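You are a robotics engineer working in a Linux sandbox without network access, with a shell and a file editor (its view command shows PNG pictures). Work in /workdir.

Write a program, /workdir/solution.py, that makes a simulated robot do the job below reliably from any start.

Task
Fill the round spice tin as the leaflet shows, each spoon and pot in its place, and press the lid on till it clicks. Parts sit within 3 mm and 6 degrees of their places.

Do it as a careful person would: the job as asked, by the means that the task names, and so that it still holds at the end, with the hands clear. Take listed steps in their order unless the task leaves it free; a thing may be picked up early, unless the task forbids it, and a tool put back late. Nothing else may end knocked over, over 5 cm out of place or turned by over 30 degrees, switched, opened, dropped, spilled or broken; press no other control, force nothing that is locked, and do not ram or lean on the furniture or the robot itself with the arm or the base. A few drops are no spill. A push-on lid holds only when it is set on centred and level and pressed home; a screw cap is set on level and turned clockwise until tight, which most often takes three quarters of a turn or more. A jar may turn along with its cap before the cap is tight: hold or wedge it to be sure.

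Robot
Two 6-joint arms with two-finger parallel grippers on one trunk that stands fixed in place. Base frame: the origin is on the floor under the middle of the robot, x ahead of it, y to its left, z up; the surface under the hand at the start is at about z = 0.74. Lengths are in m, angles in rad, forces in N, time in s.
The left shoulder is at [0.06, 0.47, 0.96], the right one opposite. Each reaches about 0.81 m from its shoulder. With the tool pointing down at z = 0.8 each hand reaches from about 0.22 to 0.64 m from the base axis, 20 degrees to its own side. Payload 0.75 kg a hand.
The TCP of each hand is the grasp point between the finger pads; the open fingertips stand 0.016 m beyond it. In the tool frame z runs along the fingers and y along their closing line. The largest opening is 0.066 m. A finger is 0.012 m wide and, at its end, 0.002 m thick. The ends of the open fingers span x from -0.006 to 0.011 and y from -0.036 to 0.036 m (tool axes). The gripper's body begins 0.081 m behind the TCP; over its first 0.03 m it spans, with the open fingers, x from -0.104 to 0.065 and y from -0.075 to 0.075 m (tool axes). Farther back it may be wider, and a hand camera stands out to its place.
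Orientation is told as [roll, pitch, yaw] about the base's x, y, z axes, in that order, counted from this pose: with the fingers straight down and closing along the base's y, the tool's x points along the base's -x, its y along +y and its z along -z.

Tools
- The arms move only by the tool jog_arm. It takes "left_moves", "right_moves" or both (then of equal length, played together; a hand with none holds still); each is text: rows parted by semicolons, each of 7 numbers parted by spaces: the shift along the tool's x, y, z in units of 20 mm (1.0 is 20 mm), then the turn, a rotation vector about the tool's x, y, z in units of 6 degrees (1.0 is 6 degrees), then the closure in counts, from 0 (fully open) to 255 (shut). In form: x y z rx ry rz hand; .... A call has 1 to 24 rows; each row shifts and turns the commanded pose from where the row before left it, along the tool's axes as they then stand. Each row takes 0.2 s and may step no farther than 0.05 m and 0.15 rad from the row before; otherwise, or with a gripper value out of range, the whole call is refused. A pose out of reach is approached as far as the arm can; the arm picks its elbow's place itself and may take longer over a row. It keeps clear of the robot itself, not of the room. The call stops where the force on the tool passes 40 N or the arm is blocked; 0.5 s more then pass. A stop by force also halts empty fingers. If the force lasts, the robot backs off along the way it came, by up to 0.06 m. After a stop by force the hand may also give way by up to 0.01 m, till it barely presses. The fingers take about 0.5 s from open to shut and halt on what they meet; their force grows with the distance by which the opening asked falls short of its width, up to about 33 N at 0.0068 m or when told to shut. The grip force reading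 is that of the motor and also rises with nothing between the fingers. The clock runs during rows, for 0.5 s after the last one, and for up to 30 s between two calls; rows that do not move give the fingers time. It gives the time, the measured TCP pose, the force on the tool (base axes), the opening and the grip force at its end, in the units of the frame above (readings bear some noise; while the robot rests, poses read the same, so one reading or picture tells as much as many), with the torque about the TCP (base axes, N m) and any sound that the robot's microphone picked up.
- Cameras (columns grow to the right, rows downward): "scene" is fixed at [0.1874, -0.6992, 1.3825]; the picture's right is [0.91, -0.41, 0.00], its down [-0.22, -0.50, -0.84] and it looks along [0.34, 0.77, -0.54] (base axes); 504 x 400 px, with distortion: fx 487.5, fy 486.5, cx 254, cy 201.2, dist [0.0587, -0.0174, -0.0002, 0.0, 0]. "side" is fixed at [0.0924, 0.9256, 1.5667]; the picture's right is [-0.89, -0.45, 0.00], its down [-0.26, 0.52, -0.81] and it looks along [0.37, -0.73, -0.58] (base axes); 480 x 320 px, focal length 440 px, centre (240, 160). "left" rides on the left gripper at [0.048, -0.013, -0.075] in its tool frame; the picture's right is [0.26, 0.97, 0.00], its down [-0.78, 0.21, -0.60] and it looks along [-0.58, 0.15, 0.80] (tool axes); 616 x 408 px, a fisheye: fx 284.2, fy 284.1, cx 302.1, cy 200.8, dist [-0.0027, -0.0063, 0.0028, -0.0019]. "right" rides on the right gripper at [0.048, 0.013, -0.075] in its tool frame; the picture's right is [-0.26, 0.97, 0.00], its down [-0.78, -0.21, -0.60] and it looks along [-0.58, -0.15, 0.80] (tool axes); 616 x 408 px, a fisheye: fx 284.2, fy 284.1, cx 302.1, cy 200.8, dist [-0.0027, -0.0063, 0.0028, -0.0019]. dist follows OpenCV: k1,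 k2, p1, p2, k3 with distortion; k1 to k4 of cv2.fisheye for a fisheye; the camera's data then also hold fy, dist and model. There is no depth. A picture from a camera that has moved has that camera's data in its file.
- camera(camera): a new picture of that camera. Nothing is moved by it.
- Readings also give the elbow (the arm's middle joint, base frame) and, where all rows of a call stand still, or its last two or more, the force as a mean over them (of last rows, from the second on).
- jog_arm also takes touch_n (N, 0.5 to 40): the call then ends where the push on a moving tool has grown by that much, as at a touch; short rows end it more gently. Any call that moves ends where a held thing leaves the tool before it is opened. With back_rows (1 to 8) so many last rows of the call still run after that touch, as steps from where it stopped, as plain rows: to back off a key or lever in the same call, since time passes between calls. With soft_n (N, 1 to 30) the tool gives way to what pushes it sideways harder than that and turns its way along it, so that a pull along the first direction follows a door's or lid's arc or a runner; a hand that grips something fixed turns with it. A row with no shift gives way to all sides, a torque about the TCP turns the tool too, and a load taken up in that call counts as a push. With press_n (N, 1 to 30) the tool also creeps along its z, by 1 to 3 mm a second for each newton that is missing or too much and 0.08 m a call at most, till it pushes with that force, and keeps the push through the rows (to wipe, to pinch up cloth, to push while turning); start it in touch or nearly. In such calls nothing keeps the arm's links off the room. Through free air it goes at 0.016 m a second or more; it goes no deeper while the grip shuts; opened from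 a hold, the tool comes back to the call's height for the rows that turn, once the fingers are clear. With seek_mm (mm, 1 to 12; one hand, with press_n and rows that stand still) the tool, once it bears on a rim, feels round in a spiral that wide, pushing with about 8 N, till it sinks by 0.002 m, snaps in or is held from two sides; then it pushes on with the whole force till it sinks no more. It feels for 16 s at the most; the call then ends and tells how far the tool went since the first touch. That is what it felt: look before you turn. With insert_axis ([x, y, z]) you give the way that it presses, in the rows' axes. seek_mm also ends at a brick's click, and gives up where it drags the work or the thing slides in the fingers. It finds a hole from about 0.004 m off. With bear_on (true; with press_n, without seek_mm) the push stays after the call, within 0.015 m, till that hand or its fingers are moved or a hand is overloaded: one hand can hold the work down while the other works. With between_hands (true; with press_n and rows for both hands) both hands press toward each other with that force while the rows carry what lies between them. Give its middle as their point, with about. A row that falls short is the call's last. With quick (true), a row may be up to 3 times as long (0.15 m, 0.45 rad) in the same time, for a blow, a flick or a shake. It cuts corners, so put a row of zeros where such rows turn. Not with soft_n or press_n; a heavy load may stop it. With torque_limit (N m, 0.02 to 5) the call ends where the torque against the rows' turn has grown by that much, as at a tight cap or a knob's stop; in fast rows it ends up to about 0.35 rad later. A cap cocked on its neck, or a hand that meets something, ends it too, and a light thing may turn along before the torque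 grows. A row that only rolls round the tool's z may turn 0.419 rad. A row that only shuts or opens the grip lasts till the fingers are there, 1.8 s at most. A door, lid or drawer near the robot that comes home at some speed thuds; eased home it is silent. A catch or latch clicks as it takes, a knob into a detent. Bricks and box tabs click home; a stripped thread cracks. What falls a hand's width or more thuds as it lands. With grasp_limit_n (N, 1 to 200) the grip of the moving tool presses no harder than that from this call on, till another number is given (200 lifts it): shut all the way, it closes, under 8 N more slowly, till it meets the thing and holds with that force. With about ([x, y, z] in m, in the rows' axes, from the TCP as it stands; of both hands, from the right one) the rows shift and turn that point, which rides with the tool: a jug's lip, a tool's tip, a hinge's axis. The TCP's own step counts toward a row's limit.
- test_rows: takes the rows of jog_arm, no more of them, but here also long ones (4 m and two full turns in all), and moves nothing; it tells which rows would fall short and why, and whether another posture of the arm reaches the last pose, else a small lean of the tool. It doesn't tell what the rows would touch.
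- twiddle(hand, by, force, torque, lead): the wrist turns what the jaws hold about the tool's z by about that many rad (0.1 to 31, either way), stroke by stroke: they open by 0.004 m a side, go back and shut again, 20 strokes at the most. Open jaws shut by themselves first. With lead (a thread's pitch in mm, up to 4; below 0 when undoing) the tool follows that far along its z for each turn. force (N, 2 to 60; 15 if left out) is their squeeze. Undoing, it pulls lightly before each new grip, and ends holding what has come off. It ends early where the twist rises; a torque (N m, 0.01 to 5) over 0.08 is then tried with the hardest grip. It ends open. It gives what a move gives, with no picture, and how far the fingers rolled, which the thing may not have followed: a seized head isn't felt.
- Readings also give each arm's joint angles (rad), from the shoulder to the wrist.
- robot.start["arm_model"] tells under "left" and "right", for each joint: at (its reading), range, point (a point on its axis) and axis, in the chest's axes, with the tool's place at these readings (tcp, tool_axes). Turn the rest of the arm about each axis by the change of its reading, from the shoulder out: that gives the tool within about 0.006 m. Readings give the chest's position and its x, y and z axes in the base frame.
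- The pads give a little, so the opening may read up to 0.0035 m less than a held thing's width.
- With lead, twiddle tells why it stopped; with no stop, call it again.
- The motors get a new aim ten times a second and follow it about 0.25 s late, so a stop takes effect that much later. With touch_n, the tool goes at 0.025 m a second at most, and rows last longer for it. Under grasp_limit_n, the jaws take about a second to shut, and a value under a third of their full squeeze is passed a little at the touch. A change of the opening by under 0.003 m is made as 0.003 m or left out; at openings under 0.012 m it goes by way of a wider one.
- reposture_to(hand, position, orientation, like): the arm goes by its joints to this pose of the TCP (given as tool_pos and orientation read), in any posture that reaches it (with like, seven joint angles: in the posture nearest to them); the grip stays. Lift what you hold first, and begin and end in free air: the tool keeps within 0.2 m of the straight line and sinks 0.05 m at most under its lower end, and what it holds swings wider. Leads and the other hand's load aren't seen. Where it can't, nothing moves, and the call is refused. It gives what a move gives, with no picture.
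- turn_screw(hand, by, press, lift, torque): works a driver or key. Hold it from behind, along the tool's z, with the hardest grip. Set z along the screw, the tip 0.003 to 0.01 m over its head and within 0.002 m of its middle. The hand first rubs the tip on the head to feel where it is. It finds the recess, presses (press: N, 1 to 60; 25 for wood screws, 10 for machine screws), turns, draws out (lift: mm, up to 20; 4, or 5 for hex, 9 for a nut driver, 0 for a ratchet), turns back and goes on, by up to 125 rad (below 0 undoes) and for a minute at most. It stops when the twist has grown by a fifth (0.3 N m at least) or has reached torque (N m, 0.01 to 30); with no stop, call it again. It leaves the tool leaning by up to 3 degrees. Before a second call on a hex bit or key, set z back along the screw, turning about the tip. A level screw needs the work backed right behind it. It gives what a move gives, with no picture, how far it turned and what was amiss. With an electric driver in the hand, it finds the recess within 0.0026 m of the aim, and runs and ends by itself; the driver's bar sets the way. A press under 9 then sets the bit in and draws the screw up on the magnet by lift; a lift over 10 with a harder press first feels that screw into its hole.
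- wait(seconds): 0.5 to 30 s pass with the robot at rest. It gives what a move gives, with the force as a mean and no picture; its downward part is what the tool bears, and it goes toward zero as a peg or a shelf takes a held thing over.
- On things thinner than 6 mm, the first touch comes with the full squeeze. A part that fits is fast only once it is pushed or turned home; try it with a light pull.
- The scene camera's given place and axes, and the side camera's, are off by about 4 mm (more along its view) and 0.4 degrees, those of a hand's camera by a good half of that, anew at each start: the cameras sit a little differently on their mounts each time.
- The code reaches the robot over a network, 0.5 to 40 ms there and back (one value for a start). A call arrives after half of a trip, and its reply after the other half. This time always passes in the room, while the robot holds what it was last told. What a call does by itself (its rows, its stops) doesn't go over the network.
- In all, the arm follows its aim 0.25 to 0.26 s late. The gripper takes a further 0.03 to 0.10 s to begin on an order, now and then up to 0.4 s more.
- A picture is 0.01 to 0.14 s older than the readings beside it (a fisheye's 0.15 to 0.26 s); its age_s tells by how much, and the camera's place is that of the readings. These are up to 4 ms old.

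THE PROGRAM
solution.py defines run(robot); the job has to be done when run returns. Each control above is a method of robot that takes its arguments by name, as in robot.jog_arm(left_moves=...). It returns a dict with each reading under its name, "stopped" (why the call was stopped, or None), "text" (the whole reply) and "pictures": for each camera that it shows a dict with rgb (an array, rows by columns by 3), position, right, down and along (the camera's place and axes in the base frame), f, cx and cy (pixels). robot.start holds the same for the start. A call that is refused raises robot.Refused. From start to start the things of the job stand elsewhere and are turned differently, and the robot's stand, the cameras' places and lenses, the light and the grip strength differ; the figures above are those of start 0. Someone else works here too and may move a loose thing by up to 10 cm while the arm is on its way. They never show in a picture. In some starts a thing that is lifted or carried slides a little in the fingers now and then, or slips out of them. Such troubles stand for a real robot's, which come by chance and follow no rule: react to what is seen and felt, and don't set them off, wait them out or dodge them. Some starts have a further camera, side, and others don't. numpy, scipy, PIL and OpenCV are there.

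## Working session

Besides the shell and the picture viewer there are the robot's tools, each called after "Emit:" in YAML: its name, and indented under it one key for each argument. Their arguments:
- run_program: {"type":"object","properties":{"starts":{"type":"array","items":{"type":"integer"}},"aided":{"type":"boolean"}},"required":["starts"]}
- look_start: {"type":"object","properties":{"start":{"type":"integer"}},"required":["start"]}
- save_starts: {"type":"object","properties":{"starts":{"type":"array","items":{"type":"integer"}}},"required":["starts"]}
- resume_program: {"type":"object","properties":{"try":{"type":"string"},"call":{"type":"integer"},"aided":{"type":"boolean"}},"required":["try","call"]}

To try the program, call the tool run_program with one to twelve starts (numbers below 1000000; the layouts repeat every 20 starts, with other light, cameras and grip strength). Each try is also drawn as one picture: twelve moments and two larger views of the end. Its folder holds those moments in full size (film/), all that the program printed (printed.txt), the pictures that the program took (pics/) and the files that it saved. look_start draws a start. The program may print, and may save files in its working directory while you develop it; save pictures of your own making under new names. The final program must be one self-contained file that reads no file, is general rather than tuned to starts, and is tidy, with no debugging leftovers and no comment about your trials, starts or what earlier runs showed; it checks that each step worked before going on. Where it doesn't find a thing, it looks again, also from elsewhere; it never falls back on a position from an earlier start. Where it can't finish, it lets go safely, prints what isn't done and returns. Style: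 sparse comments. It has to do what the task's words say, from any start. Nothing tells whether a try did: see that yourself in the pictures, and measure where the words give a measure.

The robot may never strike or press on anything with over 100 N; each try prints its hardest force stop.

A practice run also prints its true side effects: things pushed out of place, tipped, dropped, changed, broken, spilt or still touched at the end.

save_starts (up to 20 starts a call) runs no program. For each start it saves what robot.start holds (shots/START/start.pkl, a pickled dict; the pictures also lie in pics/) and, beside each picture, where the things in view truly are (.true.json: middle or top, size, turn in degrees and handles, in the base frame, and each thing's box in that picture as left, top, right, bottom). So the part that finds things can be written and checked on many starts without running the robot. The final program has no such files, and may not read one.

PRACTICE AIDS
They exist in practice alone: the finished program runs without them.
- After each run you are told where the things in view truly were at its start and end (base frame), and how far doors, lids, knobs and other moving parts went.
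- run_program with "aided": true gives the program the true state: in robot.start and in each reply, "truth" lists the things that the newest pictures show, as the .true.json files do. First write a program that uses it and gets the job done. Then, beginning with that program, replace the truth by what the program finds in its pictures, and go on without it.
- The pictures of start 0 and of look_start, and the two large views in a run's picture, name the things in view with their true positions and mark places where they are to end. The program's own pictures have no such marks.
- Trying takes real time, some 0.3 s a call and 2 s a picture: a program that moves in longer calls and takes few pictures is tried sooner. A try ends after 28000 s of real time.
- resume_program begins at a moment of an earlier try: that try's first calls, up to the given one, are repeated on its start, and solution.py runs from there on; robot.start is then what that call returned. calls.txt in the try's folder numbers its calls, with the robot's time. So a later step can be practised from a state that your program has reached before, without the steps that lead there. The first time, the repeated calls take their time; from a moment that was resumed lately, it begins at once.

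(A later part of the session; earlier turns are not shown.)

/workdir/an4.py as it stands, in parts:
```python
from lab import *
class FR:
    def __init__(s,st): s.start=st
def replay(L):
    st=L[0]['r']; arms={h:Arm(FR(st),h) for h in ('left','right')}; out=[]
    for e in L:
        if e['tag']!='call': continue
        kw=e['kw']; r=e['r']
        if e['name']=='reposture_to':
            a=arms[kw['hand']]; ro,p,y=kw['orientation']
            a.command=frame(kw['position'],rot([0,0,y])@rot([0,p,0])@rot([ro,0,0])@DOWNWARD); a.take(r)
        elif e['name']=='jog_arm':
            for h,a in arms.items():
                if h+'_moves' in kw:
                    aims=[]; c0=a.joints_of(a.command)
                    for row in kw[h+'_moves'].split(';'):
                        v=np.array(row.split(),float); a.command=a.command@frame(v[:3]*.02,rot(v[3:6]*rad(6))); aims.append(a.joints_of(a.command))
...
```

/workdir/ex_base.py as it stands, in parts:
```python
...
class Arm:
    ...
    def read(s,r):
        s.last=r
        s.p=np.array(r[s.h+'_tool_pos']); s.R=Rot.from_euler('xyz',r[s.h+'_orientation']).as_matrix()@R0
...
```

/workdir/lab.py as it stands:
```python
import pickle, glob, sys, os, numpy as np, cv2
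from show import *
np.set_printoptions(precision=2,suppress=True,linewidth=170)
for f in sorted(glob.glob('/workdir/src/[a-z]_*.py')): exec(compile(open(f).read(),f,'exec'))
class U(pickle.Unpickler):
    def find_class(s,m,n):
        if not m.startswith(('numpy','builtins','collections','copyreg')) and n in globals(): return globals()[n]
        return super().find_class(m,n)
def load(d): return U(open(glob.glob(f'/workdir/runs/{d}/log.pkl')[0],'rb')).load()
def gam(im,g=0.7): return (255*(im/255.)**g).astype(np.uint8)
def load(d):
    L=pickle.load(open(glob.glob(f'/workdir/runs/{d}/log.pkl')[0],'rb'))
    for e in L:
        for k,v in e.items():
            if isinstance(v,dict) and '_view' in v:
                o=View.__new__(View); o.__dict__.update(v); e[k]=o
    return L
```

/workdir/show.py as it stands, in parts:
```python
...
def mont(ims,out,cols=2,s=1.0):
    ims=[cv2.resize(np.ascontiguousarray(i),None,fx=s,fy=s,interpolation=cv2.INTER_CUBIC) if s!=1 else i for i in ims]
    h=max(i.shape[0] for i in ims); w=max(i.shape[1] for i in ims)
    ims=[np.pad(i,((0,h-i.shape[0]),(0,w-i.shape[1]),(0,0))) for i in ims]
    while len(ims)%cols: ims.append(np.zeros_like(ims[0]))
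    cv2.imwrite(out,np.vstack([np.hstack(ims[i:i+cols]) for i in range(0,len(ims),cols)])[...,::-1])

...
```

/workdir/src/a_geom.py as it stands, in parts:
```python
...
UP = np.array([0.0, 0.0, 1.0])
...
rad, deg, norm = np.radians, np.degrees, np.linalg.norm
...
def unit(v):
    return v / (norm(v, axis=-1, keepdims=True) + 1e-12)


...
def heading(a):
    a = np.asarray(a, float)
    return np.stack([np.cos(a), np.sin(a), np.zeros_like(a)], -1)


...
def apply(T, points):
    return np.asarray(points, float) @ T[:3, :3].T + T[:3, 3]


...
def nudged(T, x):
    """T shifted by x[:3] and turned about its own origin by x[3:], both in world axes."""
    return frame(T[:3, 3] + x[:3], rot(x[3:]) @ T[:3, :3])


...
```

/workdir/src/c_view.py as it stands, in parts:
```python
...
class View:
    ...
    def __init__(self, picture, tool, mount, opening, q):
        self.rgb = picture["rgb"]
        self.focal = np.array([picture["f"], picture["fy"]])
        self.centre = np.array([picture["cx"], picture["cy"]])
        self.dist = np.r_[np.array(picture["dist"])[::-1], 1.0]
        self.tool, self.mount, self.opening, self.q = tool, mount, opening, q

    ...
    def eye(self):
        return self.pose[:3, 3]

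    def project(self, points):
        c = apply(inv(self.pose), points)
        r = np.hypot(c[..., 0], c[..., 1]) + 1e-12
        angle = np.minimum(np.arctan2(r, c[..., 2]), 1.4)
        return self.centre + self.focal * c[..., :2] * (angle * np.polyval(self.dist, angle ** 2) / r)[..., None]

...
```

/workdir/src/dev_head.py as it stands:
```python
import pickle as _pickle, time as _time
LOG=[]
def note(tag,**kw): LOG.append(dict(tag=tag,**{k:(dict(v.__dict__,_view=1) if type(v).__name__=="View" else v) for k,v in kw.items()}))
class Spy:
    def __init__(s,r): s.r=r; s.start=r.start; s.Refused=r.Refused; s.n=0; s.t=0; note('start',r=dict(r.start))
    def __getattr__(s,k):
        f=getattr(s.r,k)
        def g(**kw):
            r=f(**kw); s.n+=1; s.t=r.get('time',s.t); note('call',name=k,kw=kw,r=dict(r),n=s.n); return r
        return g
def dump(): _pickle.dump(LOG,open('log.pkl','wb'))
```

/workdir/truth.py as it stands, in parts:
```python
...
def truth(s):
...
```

View /workdir/v/f.png

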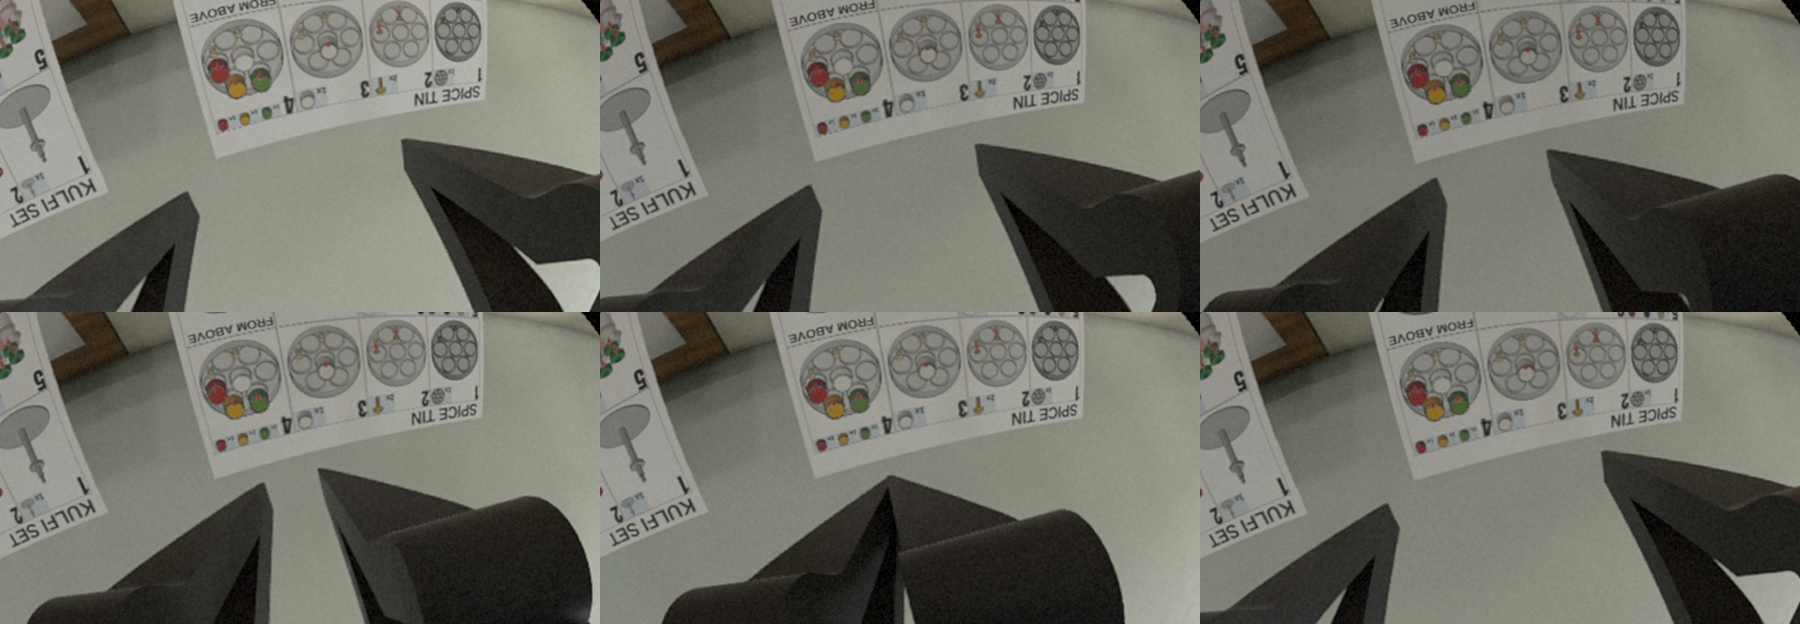

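```bash
cd /workdir && cat fit1.py && sed -n 1,60p cal2.py && cat show.py | head -20 && cat truth.py && python3 -c "
from truth import *
for t in truth(0)[:11]: print(t)"
```

```text
import pickle, numpy as np, cv2
from scipy.optimize import least_squares
from scipy.ndimage import map_coordinates, gaussian_filter
from geo import *; from kin import *; from show import *
np.set_printoptions(precision=4,suppress=True,linewidth=150)
L=pickle.load(open('runs/003_start0/log.pkl','rb'))
P={e['tag']:list(e['r']['pictures'].values())[0] for e in L if 'taken' in e['r']}
C=np.array([0.422,-0.116,0]); Y=np.radians(-85)
def moved(p,x):
    q=dict(p); R=rv(x[3:6])
    q['position']=p['position']+x[:3]
    for k in ['right','down','along']: q[k]=R@p[k]
    return q
def W(r,a,z): return C+np.array([r*np.cos(Y+a),r*np.sin(Y+a),z])
def circ(c,r,n=48):
    a=np.arange(n)*2*np.pi/n; u=np.c_[np.cos(a),np.sin(a),0*a]; return c+r*u,u
def centres(pitch,z): return [W(0,0,z)]+[W(pitch,k*np.pi/3,z) for k in range(6)]
man={'tin92':([(470,200),(382,235),(455,282),(540,252),(562,168),(487,105),(392,143)],(0,0)),
     'tin84':([(1377,170),(1247,225),(1358,293),(1482,250),(1518,124),(1404,22),(1255,85)],(924,0)),
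     'sock82':([(502,940),(365,983),(474,1038),(595,1003),(640,900),(541,797),(372,858)],(0,612))}
if __name__=='__main__':
  X={}
  for k,(uv,o) in man.items():
    uv=(np.array(uv)-o+0.5)/1.5-0.5
    f=lambda x:np.r_[(proj(moved(P[k],x),np.array(centres(0.064,0.755)))-uv).ravel(),x[:3]*100,x[3:]*10]
    r=least_squares(f,np.zeros(6)); X[k]=r.x; print(k,r.x[:3]*1000,np.degrees(r.x[3:]),np.abs(r.fun).max())
  g=np.array([0.064,0.755,0.0275,0.1])
  for it in range(6):
    obs={}
    for k in X:
        p=moved(P[k],X[k]); I=gaussian_filter(P[k]['rgb'].astype(float).mean(2),0.7); o=[]
        for ci,c in enumerate(centres(g[0],g[1])+[W(0,0,0.784)]):
            rad=g[2] if ci<7 else 0.1
            pts,u=circ(c,rad,48 if ci<7 else 160); a=proj(p,pts); t=proj(p,pts+1e-4*np.cross([0,0,1],u))-a; n=np.c_[t[:,1],-t[:,0]]; n/=np.linalg.norm(n,axis=1)[:,None]
            n*=np.sign(((proj(p,pts+1e-4*u)-a)*n).sum(1))[:,None]
            s=np.arange(-5,5.01,0.25)*(1 if it<3 else 0.6)
            S=lambda d:map_coordinates(I,[a[:,1,None]+(s+d)*n[:,1,None],a[:,0,None]+(s+d)*n[:,0,None]],order=1)
            resp=S(0)-0.5*(S(2)+S(-2)) if ci<7 else S(1)-S(-1)
            j=resp.argmax(1); ok=(resp.max(1)>(5 if ci<7 else 12))&(S(0).min(1)>35)&(j>0)&(j<len(s)-1)
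            o.append((ci,u[ok],(a+s[j][:,None]*n)[ok],n[ok]))
        obs[k]=o
    def f(v):
        out=[]
        for i,k in enumerate(X):
            p=moved(P[k],v[3+6*i:9+6*i]); cs=centres(v[0],v[1])+[W(0,0,0.784)]
            for ci,u,a,n in obs[k]: out.append(((proj(p,cs[ci]+u*(v[2] if ci<7 else 0.1))-a)*n).sum(1))
        return np.concatenate(out)
    r=least_squares(f,np.r_[g[:3],np.concatenate(list(X.values()))],loss='cauchy',f_scale=0.5,x_scale=1e-3)
    g[:3]=r.x[:3]
    for i,k in enumerate(X): X[k]=r.x[3+6*i:9+6*i]
    print(g,np.median(np.abs(r.fun)),len(r.fun))
  ims=[]
  for k in X:
    print(k,X[k][:3]*1000,np.degrees(X[k][3:]))
    p=moved(P[k],X[k])
    ims.append(np.clip(planeview(p,W(0,0,g[1])+[0.11,0.11,0],[0,-0.00035,0],[-0.00035,0,0],630,630)*1.6,0,255).astype(np.uint8))
  mont(ims,'v/a.png',3)
  pickle.dump((g,X),open('fit1.pkl','wb'))
from cal import *
out=pickle.load(open('cal.pkl','rb')); g=np.array([0.0648,0.757,0.0276])
def skew(v): return np.array([[0,-v[2],v[1]],[v[2],0,-v[0]],[-v[1],v[0],0]])
def basis(k,q,at,kind):
    p,R,pts,axs=k.fk(q,True); cols=[]
    def rot(w,c): cols.append(np.r_[np.cross(w,at-c),w])
    def tr(v): cols.append(np.r_[v,0,0,0])
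    if 'b' in kind:
        for e in np.eye(3): rot(e,np.array([0.4,0,0.85])); tr(e)
    if 'j' in kind:
        for i in (0,1,3,4,5,6): rot(axs[i],pts[i])
    if 't' in kind:
        for e in R.T: rot(e,p); tr(e)
    if 'g' in kind:
        for i in (1,3,5): rot(axs[i]*(np.cross((pts[5] if i<5 else p)-pts[i],[0,0,-1])@axs[i]),pts[i])
    if 'l' in kind:
        for a,b in((1,3),(3,5)): tr((pts[b]-pts[a])/0.3)
    return np.array(cols).T
Wt=np.r_[1,1,1,.15,.15,.15]
if __name__=='__main__':
 for s in out:
  for h in ['right','left']:
    E=[e for e in out[s] if e['h']==h]; st=E[0]['st']; k=Kin(st['arm_model'][h],np.array(st['chest position']))
    for rep in range(2):
        A=np.array([basis(k,e['arm'][h+'_joint angles'],e['p']['position'],'b') for e in E]); y=np.array([e['x'] for e in E])
        good=np.array([np.median(np.abs(resid(moved(e['p'],e['x']),e['C'],e['Y'],g,e['o'])))<0.5 and np.abs(e['x'][:3]).max()<0.03 for e in E])
        th=least_squares(lambda t:((A@t-y)*Wt)[good].ravel(),np.zeros(6),loss='cauchy',f_scale=0.002).x
        for e,a in zip(E,A):
            x=a@th; p=e['p']; I=gaussian_filter(p['rgb'].astype(float).mean(2),0.7)
            for w in (8,6,4,3,3):
                o=edges(moved(p,x),I,e['C'],e['Y'],g,w)
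                x=least_squares(lambda x:resid(moved(p,x),e['C'],e['Y'],g,o),x,loss='cauchy',f_scale=w/6,x_scale=1e-3).x
            if sum(len(z[1]) for z in o)>=sum(len(z[1]) for z in e['o']): e['x']=x; e['o']=o
 E=[e for s in out for e in out[s]]
 for it in range(3):
   def f(gg):
     r=[]
     for e in E:
        F=lambda x:resid(moved(e['p'],x),e['C'],e['Y'],gg,e['o']); r0=F(e['x']); w=1/np.sqrt(1+(resid(moved(e['p'],e['x']),e['C'],e['Y'],g,e['o'])/0.5)**2)
        J=np.array([(F(e['x']+d*1e-5)-r0)/1e-5 for d in np.eye(6)]).T*w[:,None]; dx=np.linalg.lstsq(J,-r0*w,rcond=None)[0]; e['dx']=dx
        r.append(r0*w+J@dx)
     return np.concatenate(r)
   gn=least_squares(f,g,x_scale=1e-3,max_nfev=3).x; f(gn); g=gn
   for e in E: e['x']=e['x']+e['dx']
   print(g*1000)
 pickle.dump((g,out),open('cal2.pkl','wb'))
import cv2, numpy as np
def mont(ims,out,cols=2,s=1.0):
    ims=[cv2.resize(np.ascontiguousarray(i),None,fx=s,fy=s,interpolation=cv2.INTER_CUBIC) if s!=1 else i for i in ims]
    h=max(i.shape[0] for i in ims); w=max(i.shape[1] for i in ims)
    ims=[np.pad(i,((0,h-i.shape[0]),(0,w-i.shape[1]),(0,0))) for i in ims]
    while len(ims)%cols: ims.append(np.zeros_like(ims[0]))
    cv2.imwrite(out,np.vstack([np.hstack(ims[i:i+cols]) for i in range(0,len(ims),cols)])[...,::-1])

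def plot(series,size=(520,330),title='',lines=True,xr=None,yr=None):
    import numpy as np, cv2
    im=np.full((size[1],size[0],3),255,np.uint8)
    X=np.concatenate([np.ravel(s[0]) for s in series]); Y=np.concatenate([np.ravel(s[1]) for s in series])
    x0,x1=xr or (X.min(),X.max()); y0,y1=yr or (Y.min(),Y.max())
    f=lambda x,y:(int(40+(x-x0)/(x1-x0+1e-12)*(size[0]-50)),int(size[1]-20-(y-y0)/(y1-y0+1e-12)*(size[1]-40)))
    for t in np.linspace(0,1,5):
        x=x0+t*(x1-x0); y=y0+t*(y1-y0)
        cv2.line(im,f(x,y0),f(x,y1),(225,)*3); cv2.line(im,f(x0,y),f(x1,y),(225,)*3)
        cv2.putText(im,'%.3g'%x,(f(x,y0)[0]-12,size[1]-5),0,.35,(0,0,0)); cv2.putText(im,'%.3g'%y,(0,f(x0,y)[1]+3),0,.35,(0,0,0))
    cols=[(220,0,0),(0,0,220),(0,150,0),(200,120,0),(150,0,150),(0,150,150)]
    for i,s in enumerate(series):
import json
def truth(s):
    th={}
    for cam in ['scene','right','left','side']:
        try: L=json.load(open(f'/workdir/shots/{s}/pics/000_{cam}.true.json'))['things']
        except FileNotFoundError: continue
        for t in L:
            th[(t['name'],tuple(t.get('centre',[0])))]=t
    return list(th.values())
{'name': 'spice tin', 'centre': [0.422, -0.116, 0.762], 'size': [0.2, 0.2, 0.044], 'yaw': -85.0, 'tilt': 0, 'foot_top_z': [0.74, 0.784], 'box': [267, 146, 334, 196]}
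{'name': 'salt pot', 'centre': [0.403, 0.117, 0.767], 'size': [0.05, 0.05, 0.054], 'yaw': 82.0, 'tilt': 0, 'foot_top_z': [0.74, 0.794], 'box': [266, 204, 286, 232]}
{'name': 'chilli pot', 'centre': [0.502, 0.047, 0.767], 'size': [0.05, 0.05, 0.054], 'yaw': 90.0, 'tilt': 0, 'foot_top_z': [0.74, 0.794], 'box': [244, 179, 262, 205]}
{'name': 'turmeric pot', 'centre': [0.304, 0.123, 0.767], 'size': [0.05, 0.05, 0.054], 'yaw': 108.0, 'tilt': 0, 'foot_top_z': [0.74, 0.794], 'box': [300, 217, 321, 245]}
{'name': 'cardamom pot', 'centre': [0.294, 0.043, 0.767], 'size': [0.05, 0.05, 0.054], 'yaw': 87.0, 'tilt': 0, 'foot_top_z': [0.74, 0.794], 'box': [314, 200, 335, 227]}
{'name': 'cumin pot', 'centre': [0.556, 0.143, 0.767], 'size': [0.05, 0.05, 0.054], 'yaw': 91.0, 'tilt': 0, 'foot_top_z': [0.74, 0.794], 'box': [210, 193, 229, 220]}
{'name': 'pepper pot', 'centre': [0.403, 0.04, 0.767], 'size': [0.05, 0.05, 0.054], 'yaw': 110.0, 'tilt': 0, 'foot_top_z': [0.74, 0.794], 'box': [277, 188, 296, 214]}
{'name': 'coriander pot', 'centre': [0.486, 0.147, 0.767], 'size': [0.05, 0.05, 0.054], 'yaw': 85.0, 'tilt': 0, 'foot_top_z': [0.74, 0.794], 'box': [233, 201, 252, 228]}
{'name': 'spice spoon', 'centre': [0.65, 0.121, 0.779], 'size': [0.02, 0.008, 0.062], 'yaw': -86.0, 'tilt': 0, 'foot_top_z': [0.748, 0.81], 'box': [192, 180, 197, 193]}
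{'name': 'spice spoon', 'centre': [0.655, 0.051, 0.779], 'size': [0.02, 0.008, 0.062], 'yaw': -86.0, 'tilt': 0, 'foot_top_z': [0.748, 0.81], 'box': [204, 166, 208, 180]}
{'name': 'spice tin lid', 'centre': [0.668, -0.134, 0.772], 'size': [0.207, 0.207, 0.064], 'yaw': 91.0, 'tilt': 0, 'foot_top_z': [0.74, 0.804], 'box': [200, 127, 263, 172]}
```

```bash
cd /workdir && cat > an7.py <<'E'
from lab import *
L=load('005_start0'); F=[e['v'] for e in L if e['tag']=='fing' and e['h']=='right']
ims=[]
for v in (F[0],F[3]):
  for sg in (1,-1):
    v.tool=np.eye(4); c=v.project([0,sg*v.opening/2,0.010]).astype(int)
    im=cv2.resize(np.clip(v.rgb[c[1]-30:c[1]+45,c[0]-37:c[0]+38]*2.2,0,255).astype(np.uint8),None,fx=6,fy=6,interpolation=cv2.INTER_CUBIC)
    for x in (-.003,0,.003):
      for z in (0.016,0.008,0):
        p=(v.project([x,sg*v.opening/2,z])-(c-[37,30])+.5)*6-.5; cv2.circle(im,tuple(p.astype(int)),2,(255,0,0) if x<0 else (0,255,0),-1)
    ims.append(im)
mont(ims,'v/f.png',4)
E
python3 an7.py
```

```text
(no output)
```

View /workdir/v/f.png

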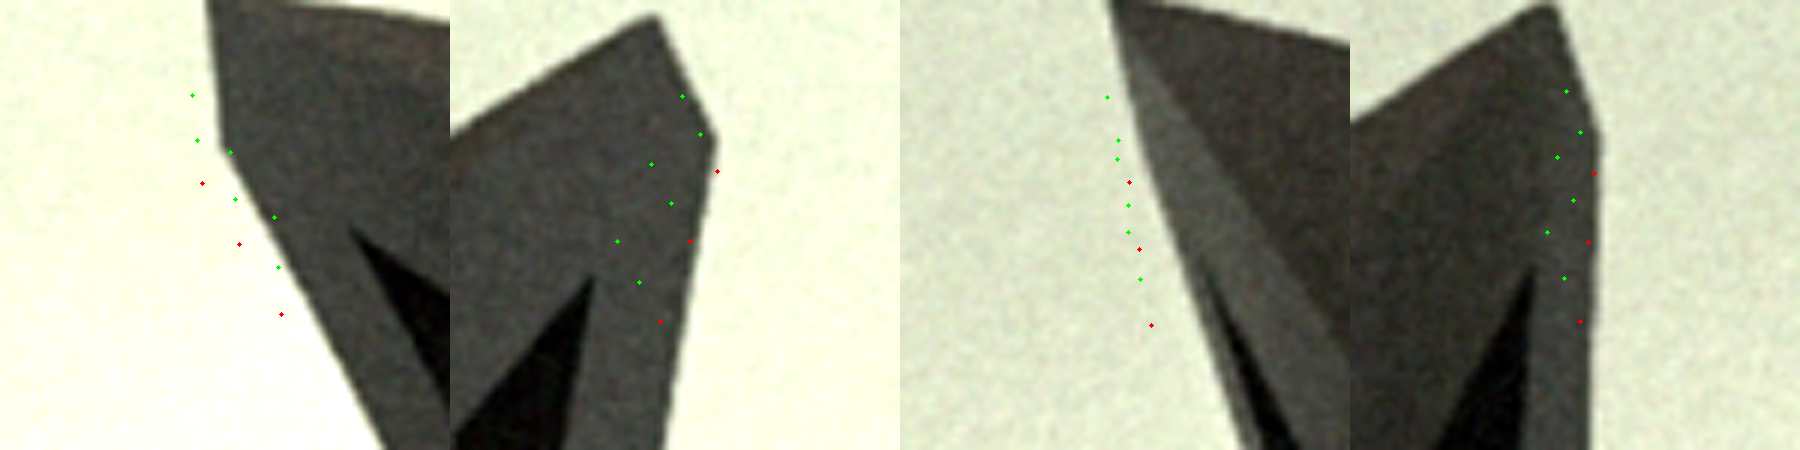

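```bash
cd /workdir && python3 - <<'E'
s=open('src/c_view.py').read()
s=s.replace('''        self.rgb = picture["rgb"]
''','''        self.rgb = picture["rgb"]
        self.soft = cv2.GaussianBlur(self.rgb.astype(np.float32), (0, 0), 0.7)
''')
s+='''
    def sample(self, pixels):
        shape = pixels.shape[:-1]
        flat = pixels.reshape(-1, shape[-1], 2).astype(np.float32)
        return cv2.remap(self.soft, flat, None, cv2.INTER_LINEAR).reshape(shape + (3,))

    def inside(self, pixels):
        return ((pixels > 3) & (pixels < np.array(self.rgb.shape[1::-1]) - 4)).all(-1) & (norm(pixels - self.centre, axis=-1) < 335)

    def trace(self, points, along, response, reach):
        """Seeks each model point's edge across its line: found pixels, normals and strengths."""
        at = self.project(points)
        tangent = unit(self.project(points + 1e-4 * along) - at)
        normal = np.c_[-tangent[:, 1], tangent[:, 0]]
        steps = np.arange(-2 * int(reach + 2), 2 * int(reach + 2) + 1) / 2
        score = response(self.sample(at[:, None] + steps[:, None] * normal[:, None]))
        steps = steps[4:-4]
        rows, best = np.arange(len(at)), (score * (1 - 0.3 * (steps / reach) ** 2)).argmax(1).clip(1, len(steps) - 2)
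        a, b, c = (score[rows, best + i] for i in (-1, 0, 1))
        offset = steps[best] + 0.25 * np.clip((c - a) / np.maximum(2 * b - a - c, 1e-6), -1, 1)
        return at + offset[:, None] * normal, normal, b * (b >= np.maximum(a, c)) * self.inside(at)


# Edge responses to colour profiles that are sampled each half pixel; they drop two pixels at each end.
def shade(profile):
    return np.log(profile.mean(-1) + 12)


def rise(p):
    return p[:, 6:-2] - p[:, 2:-6]


def brighter(profile):
    return rise(shade(profile))


def darker(profile):
    return -brighter(profile)


def ridge(profile):
    p = shade(profile)
    return p[:, 4:-4] - (p[:, 8:] + p[:, :-8]) / 2


def any_edge(profile):
    return norm(rise(np.log(profile + 12)), axis=-1) / 1.7


def segment(a, b, n):
    a, b = np.array(a, float), np.array(b, float)
    return a + (b - a) * (np.arange(n)[:, None] + 0.5) / n, np.tile(unit(b - a), (n, 1))


def circle(T, radius, n=48, z=0.0):
    """Points and tangents about T's z; seen from above, edges are crossed outward."""
    a = np.arange(n) * 2 * np.pi / n
    return apply(T, radius * heading(a) + z * UP), heading(a + np.pi / 2) @ T[:3, :3].T
'''
open('src/c_view.py','w').write(s)
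s=open('lab.py').read()
s=s.replace("e[k]=o","o.soft=cv2.GaussianBlur(o.rgb.astype(np.float32),(0,0),0.7); e[k]=o")
s+='''
class FR:
    def __init__(s,st): s.start=st
def big(v,c=None,r=None,s=3,g=0.7):
    H,W=v.rgb.shape[:2]
    if c is None: x0,y0,x1,y1=0,0,W,H
    else:
        rx,ry=(r,r) if np.isscalar(r) else r
        x0=int(np.clip(c[0]-rx,0,W-2*rx)); y0=int(np.clip(c[1]-ry,0,H-2*ry)); x1,y1=x0+2*rx,y0+2*ry
    im=cv2.resize(gam(v.rgb[y0:y1,x0:x1],g),None,fx=s,fy=s,interpolation=cv2.INTER_CUBIC)
    def dots(px,col=(255,0,0),rr=1):
        for p in np.reshape(px,(-1,2)):
            if np.abs(p).max()<1e4: cv2.circle(im,tuple(int(round(t*16)) for t in (p-[x0,y0]+.5)*s-.5),int(rr*16),col,-1,cv2.LINE_AA,4)
    return im,dots
'''
open('lab.py','w').write(s)
s=open('src/dev_head.py').read()
s=s.replace("dict(v.__dict__,_view=1)","dict(v.__dict__,_view=1,soft=None)")
open('src/dev_head.py','w').write(s)
E
cat > fing.py <<'E'
from lab import *
sets=[]
for s in (0,3,5,7):
    L=load(f'005_start{s}')
    for h in ('left','right'):
        V=[e['v'] for e in L if e['tag']=='fing' and e['h']==h]; V=[V[i] for i in (0,1,2,3,5)]
        for v in V: v.tool=np.eye(4)
        sets.append(dict(h=h,V=V,m=V[0].mount.copy(),x=np.zeros(6)))
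# g: x1,x2,z,y1,y2, outer dx,dy (20 mm back), inner dx, inner dy
g=np.array([0.008,-0.002,0.016,0.0005,0,0.007,0.007,0,0])
def model(g,o):
    P=[];A=[]
    for sg in (1,-1):
        pts=np.array([[g[0]+g[5],o/2+g[3]+g[6],g[2]-0.02],[g[0],o/2+g[3],g[2]],[g[1],o/2+g[4],g[2]],[g[1]+g[7],o/2+g[4]+g[8],g[2]-0.025]])*[1,sg,1]
        for a,b,n in zip(pts,pts[1:],(12,8,12)):
            p,t=segment(a+(b-a)*.12,b-(b-a)*.12,n); P.append(p);A.append(t*sg)
    return np.vstack(P),np.vstack(A)
def setm(S,x):
    for v in S['V']: v.mount=nudged(S['m'],x)
def res(S,g,x):
    setm(S,x); return np.concatenate([(((v.project(model(g,v.opening)[0])-f)*n).sum(1)*(st>0.15)) for v,(f,n,st) in zip(S['V'],S['o'])])
for it,reach in enumerate((14,10,6,3,3,2)):
    for S in sets:
        setm(S,S['x']); S['o']=[v.trace(*model(g,v.opening),brighter,reach) for v in S['V']]
    pr=np.r_[[1/0.0025]*3,[1/0.004]*3]
    f=lambda p:np.concatenate([np.r_[res(S,p[:9],p[9+6*i:15+6*i]),p[9+6*i:15+6*i]*pr*.5] for i,S in enumerate(sets)]+[(p[:9]-g)*100])
    r=least_squares(f,np.r_[g,np.concatenate([S['x'] for S in sets])],loss='cauchy',f_scale=reach/4,x_scale=1e-3,max_nfev=6)
    g=r.x[:9]
    for i,S in enumerate(sets): S['x']=r.x[9+6*i:15+6*i]
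    print(g*1e3,np.median(np.abs(r.fun)),np.mean([np.mean(o[2]>.15) for S in sets for o in S['o']]))
for S in sets: print(S['h'],S['x']*1e3)
ims=[]
for S in sets[:2]:
    setm(S,S['x'])
    for v in (S['V'][0],S['V'][3]):
        im,d=big(v,(300,160),(140,75),3); d(v.project(model(g,v.opening)[0])); ims.append(im)
mont(ims,'v/f.png',2)
E
python3 fing.py
```

```text
[ 9.31 -1.79 15.58  0.27  0.47  4.53  8.   -4.63  1.32] 0.46470470797831753 0.946875
[ 9.38 -0.65 15.3   0.24  0.    3.25 11.22 -9.14  2.78] 0.15399101740275795 0.984375
[ 9.72 -0.32 15.36  0.26  0.06  3.1  11.31 -9.33  2.67] 0.14771061671022048 0.978515625
[ 9.71 -0.35 15.34  0.24  0.07  3.15 11.15 -8.91  2.44] 0.11830301922799444 0.950390625
[ 9.7  -0.35 15.31  0.23  0.07  3.13 11.21 -8.9   2.43] 0.11504458303802242 0.948828125
[ 9.63 -0.42 15.31  0.23  0.07  3.14 11.17 -8.84  2.4 ] 0.09782452608240697 0.89765625
left [-3.07 -3.51 -0.1  -1.29  1.16 -1.11]
right [-0.13 -1.19  0.06 -0.89 -0.95  2.85]
left [ 3.11 -0.83  1.13  1.86 -1.27 -1.36]
right [-2.49  0.93  0.15 -0.02  2.65 -3.77]
left [ 0.63  2.56 -0.04 -2.29  1.2  -1.67]
right [ 0.86  0.24  0.04  1.91  1.55 -0.36]
left [-0.75  0.08 -0.51  5.11  1.19 -4.17]
right [ 0.83  0.13 -0.6  -2.33 -0.73 -0.09]
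```

View /workdir/v/f.png

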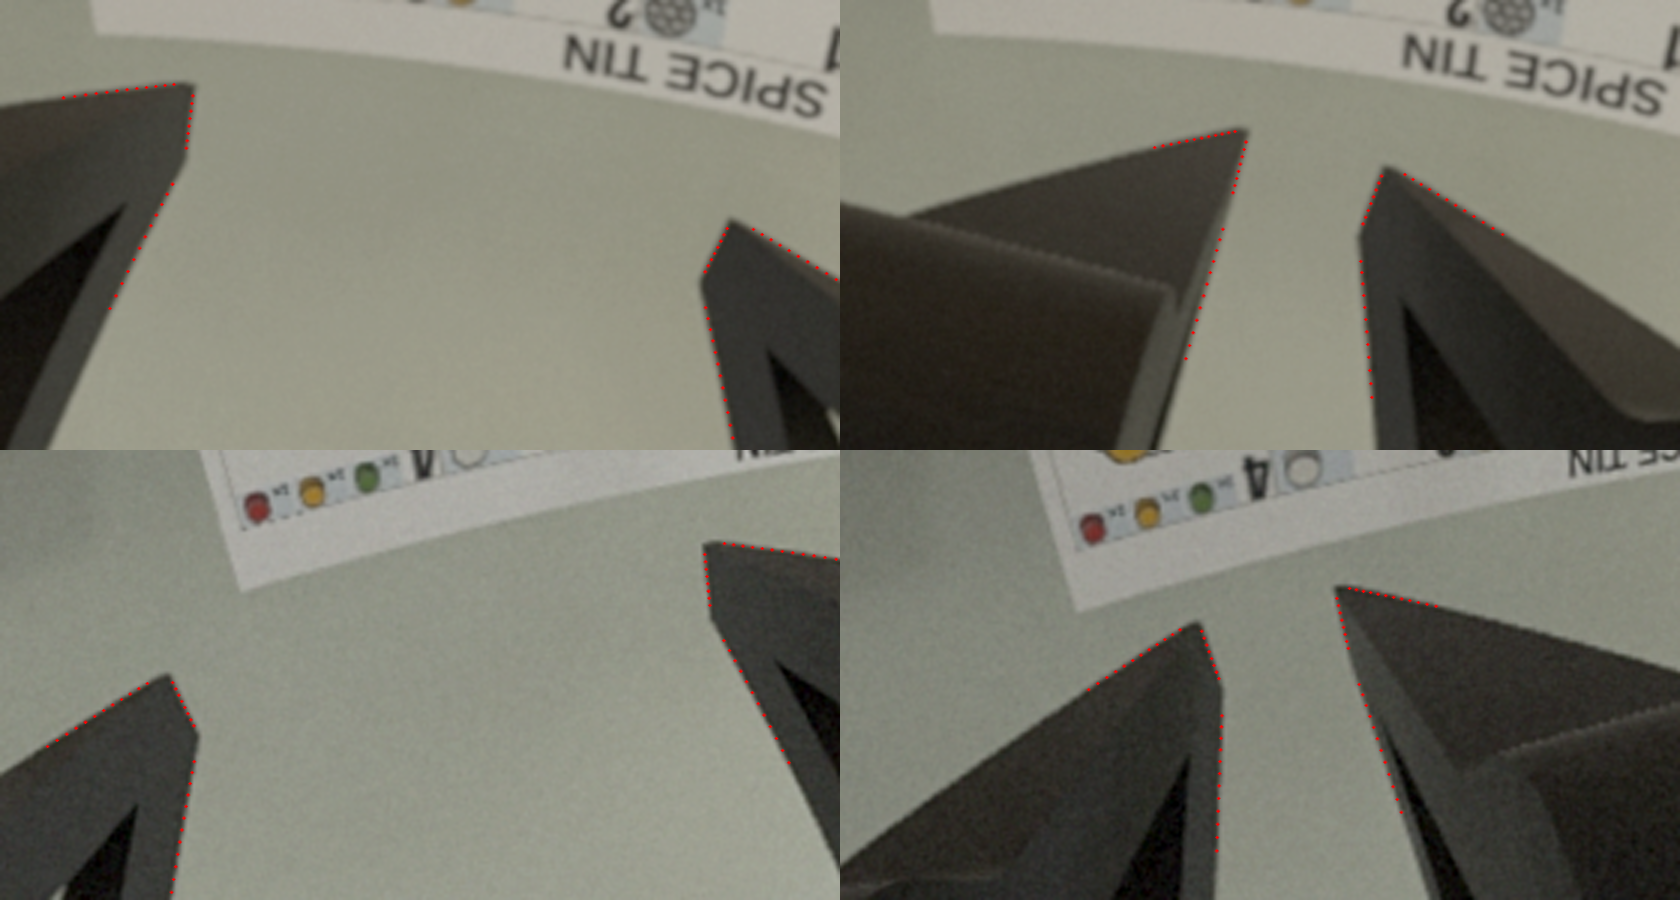

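```bash
cd /workdir && cat ex2.py && cat > an8.py <<'E'
from lab import *
L=load('004_start0'); print(set(e['tag'] for e in L)); E=[e for e in L if e['tag']=='cal']; print(len(E),E[0].keys())
mont([gam(list(e['r']['pictures'].values())[0]['rgb']) for e in E[::3]][:9],'v/f.png',3,0.9)
E
python3 an8.py
```

```text
def run(robot):
    st=robot.start
    LOG.append(dict(tag='start',r=dict(st)))
    L=Arm(robot,'left'); R=Arm(robot,'right')
    for a in (L,R): a.k=Kin(st['arm_model'][a.h],np.array(st['chest position']))
    def wait(a,t=0.5,tag='wait'):
        r=robot.wait(seconds=t); a.read(r); LOG.append(dict(tag=tag,h=a.h,cp=a.cp,cR=a.cR,r=dict(r)))
    def stairs(a,tag):
        q0=a.k.ik(a.cp,a.cR,a.last[a.h+'_joint angles'])
        sg=np.array([1,1,0,-1,1,1,1.])
        seq=list(range(-1,-13,-1))+list(range(-11,6))+list(range(4,-1,-1))
        for n,i in enumerate(seq):
            a.go(*a.k.fk(q0+sg*i*0.007),tag='stair'+tag)
            if n in (11,28): wait(a,1); a.shot('cal')
    def cal(a,p,Rm):
        a.go(p,Rm,'move'); wait(a); wait(a); wait(a,1); a.shot('cal')
    T={t['name']:t for t in st['truth']}
    cx,cy=T['spice tin']['centre'][:2]
    try:
        L.go([0.33,0.25,1.0],pose(0,0),'park')
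        cal(R,[cx-0.04,cy,0.92],pose(0,0)); stairs(R,'R0')
        for d,y,t in [((0,0,0.86),0,0),((-0.04,0,0.84),45,0),((0,-0.03,0.86),90,0),((0,0.02,0.86),-45,0),((0,0.03,0.86),-90,0),((-0.02,0,0.90),45,0),((-0.02,-0.02,0.86),45,25),((0.04,0.05,0.87),45,25),((0,0,0.88),15,30),((-0.05,0,1.0),0,0)]:
            cal(R,[cx+d[0],cy+d[1],d[2]],pose(y,t))
        R.go([0.40,-0.12,0.98],pose(90,30),'view'); L.go([0.45,0.12,0.93],pose(0,0),'view'); wait(L,1); R.shot('viewL')
        L.g=255; L.go([0.45,0.12,0.93],pose(0,0),'view',n=4); wait(L,1); R.shot('viewL')
        L.g=0; L.go([0.45,0.12,0.93],pose(-90,0),'view',n=4); wait(L,1); R.shot('viewL')
        L.g=150; L.go([0.45,0.12,0.93],pose(-90,0),'view',n=4); wait(L,1); R.shot('viewL')
        L.g=0
        R.go([0.33,-0.33,1.0],pose(0,0),'park')
        cal(L,[cx-0.02,cy+0.06,0.92],pose(-60,30)); stairs(L,'L0')
        for d,y,t in [((0,0.02,0.87),-60,35),((-0.05,0.03,0.86),-65,35),((-0.05,-0.02,0.87),-65,50),((-0.03,0.07,0.86),-40,30),((-0.03,0.07,0.86),-85,30),((-0.02,0.10,0.88),-60,5),((-0.06,0.12,0.98),-60,0),((0.04,0.06,0.87),-60,35)]:
            cal(L,[cx+d[0],cy+d[1],d[2]],pose(y,t))
        L.go([0.45,0.12,0.95],pose(-30,20),'move')
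        cal(L,[0.63,0.10,0.87],pose(-32,45)); stairs(L,'L1')
        L.go([0.40,0.15,1.0],pose(0,0),'move')
    finally: save()
{'start', 'viewL', 'cal', 'park', 'stairL0', 'wait', 'view', 'stairL1', 'stairR0', 'move'}
27 dict_keys(['tag', 'h', 'cp', 'cR', 'r', 'arm'])
```

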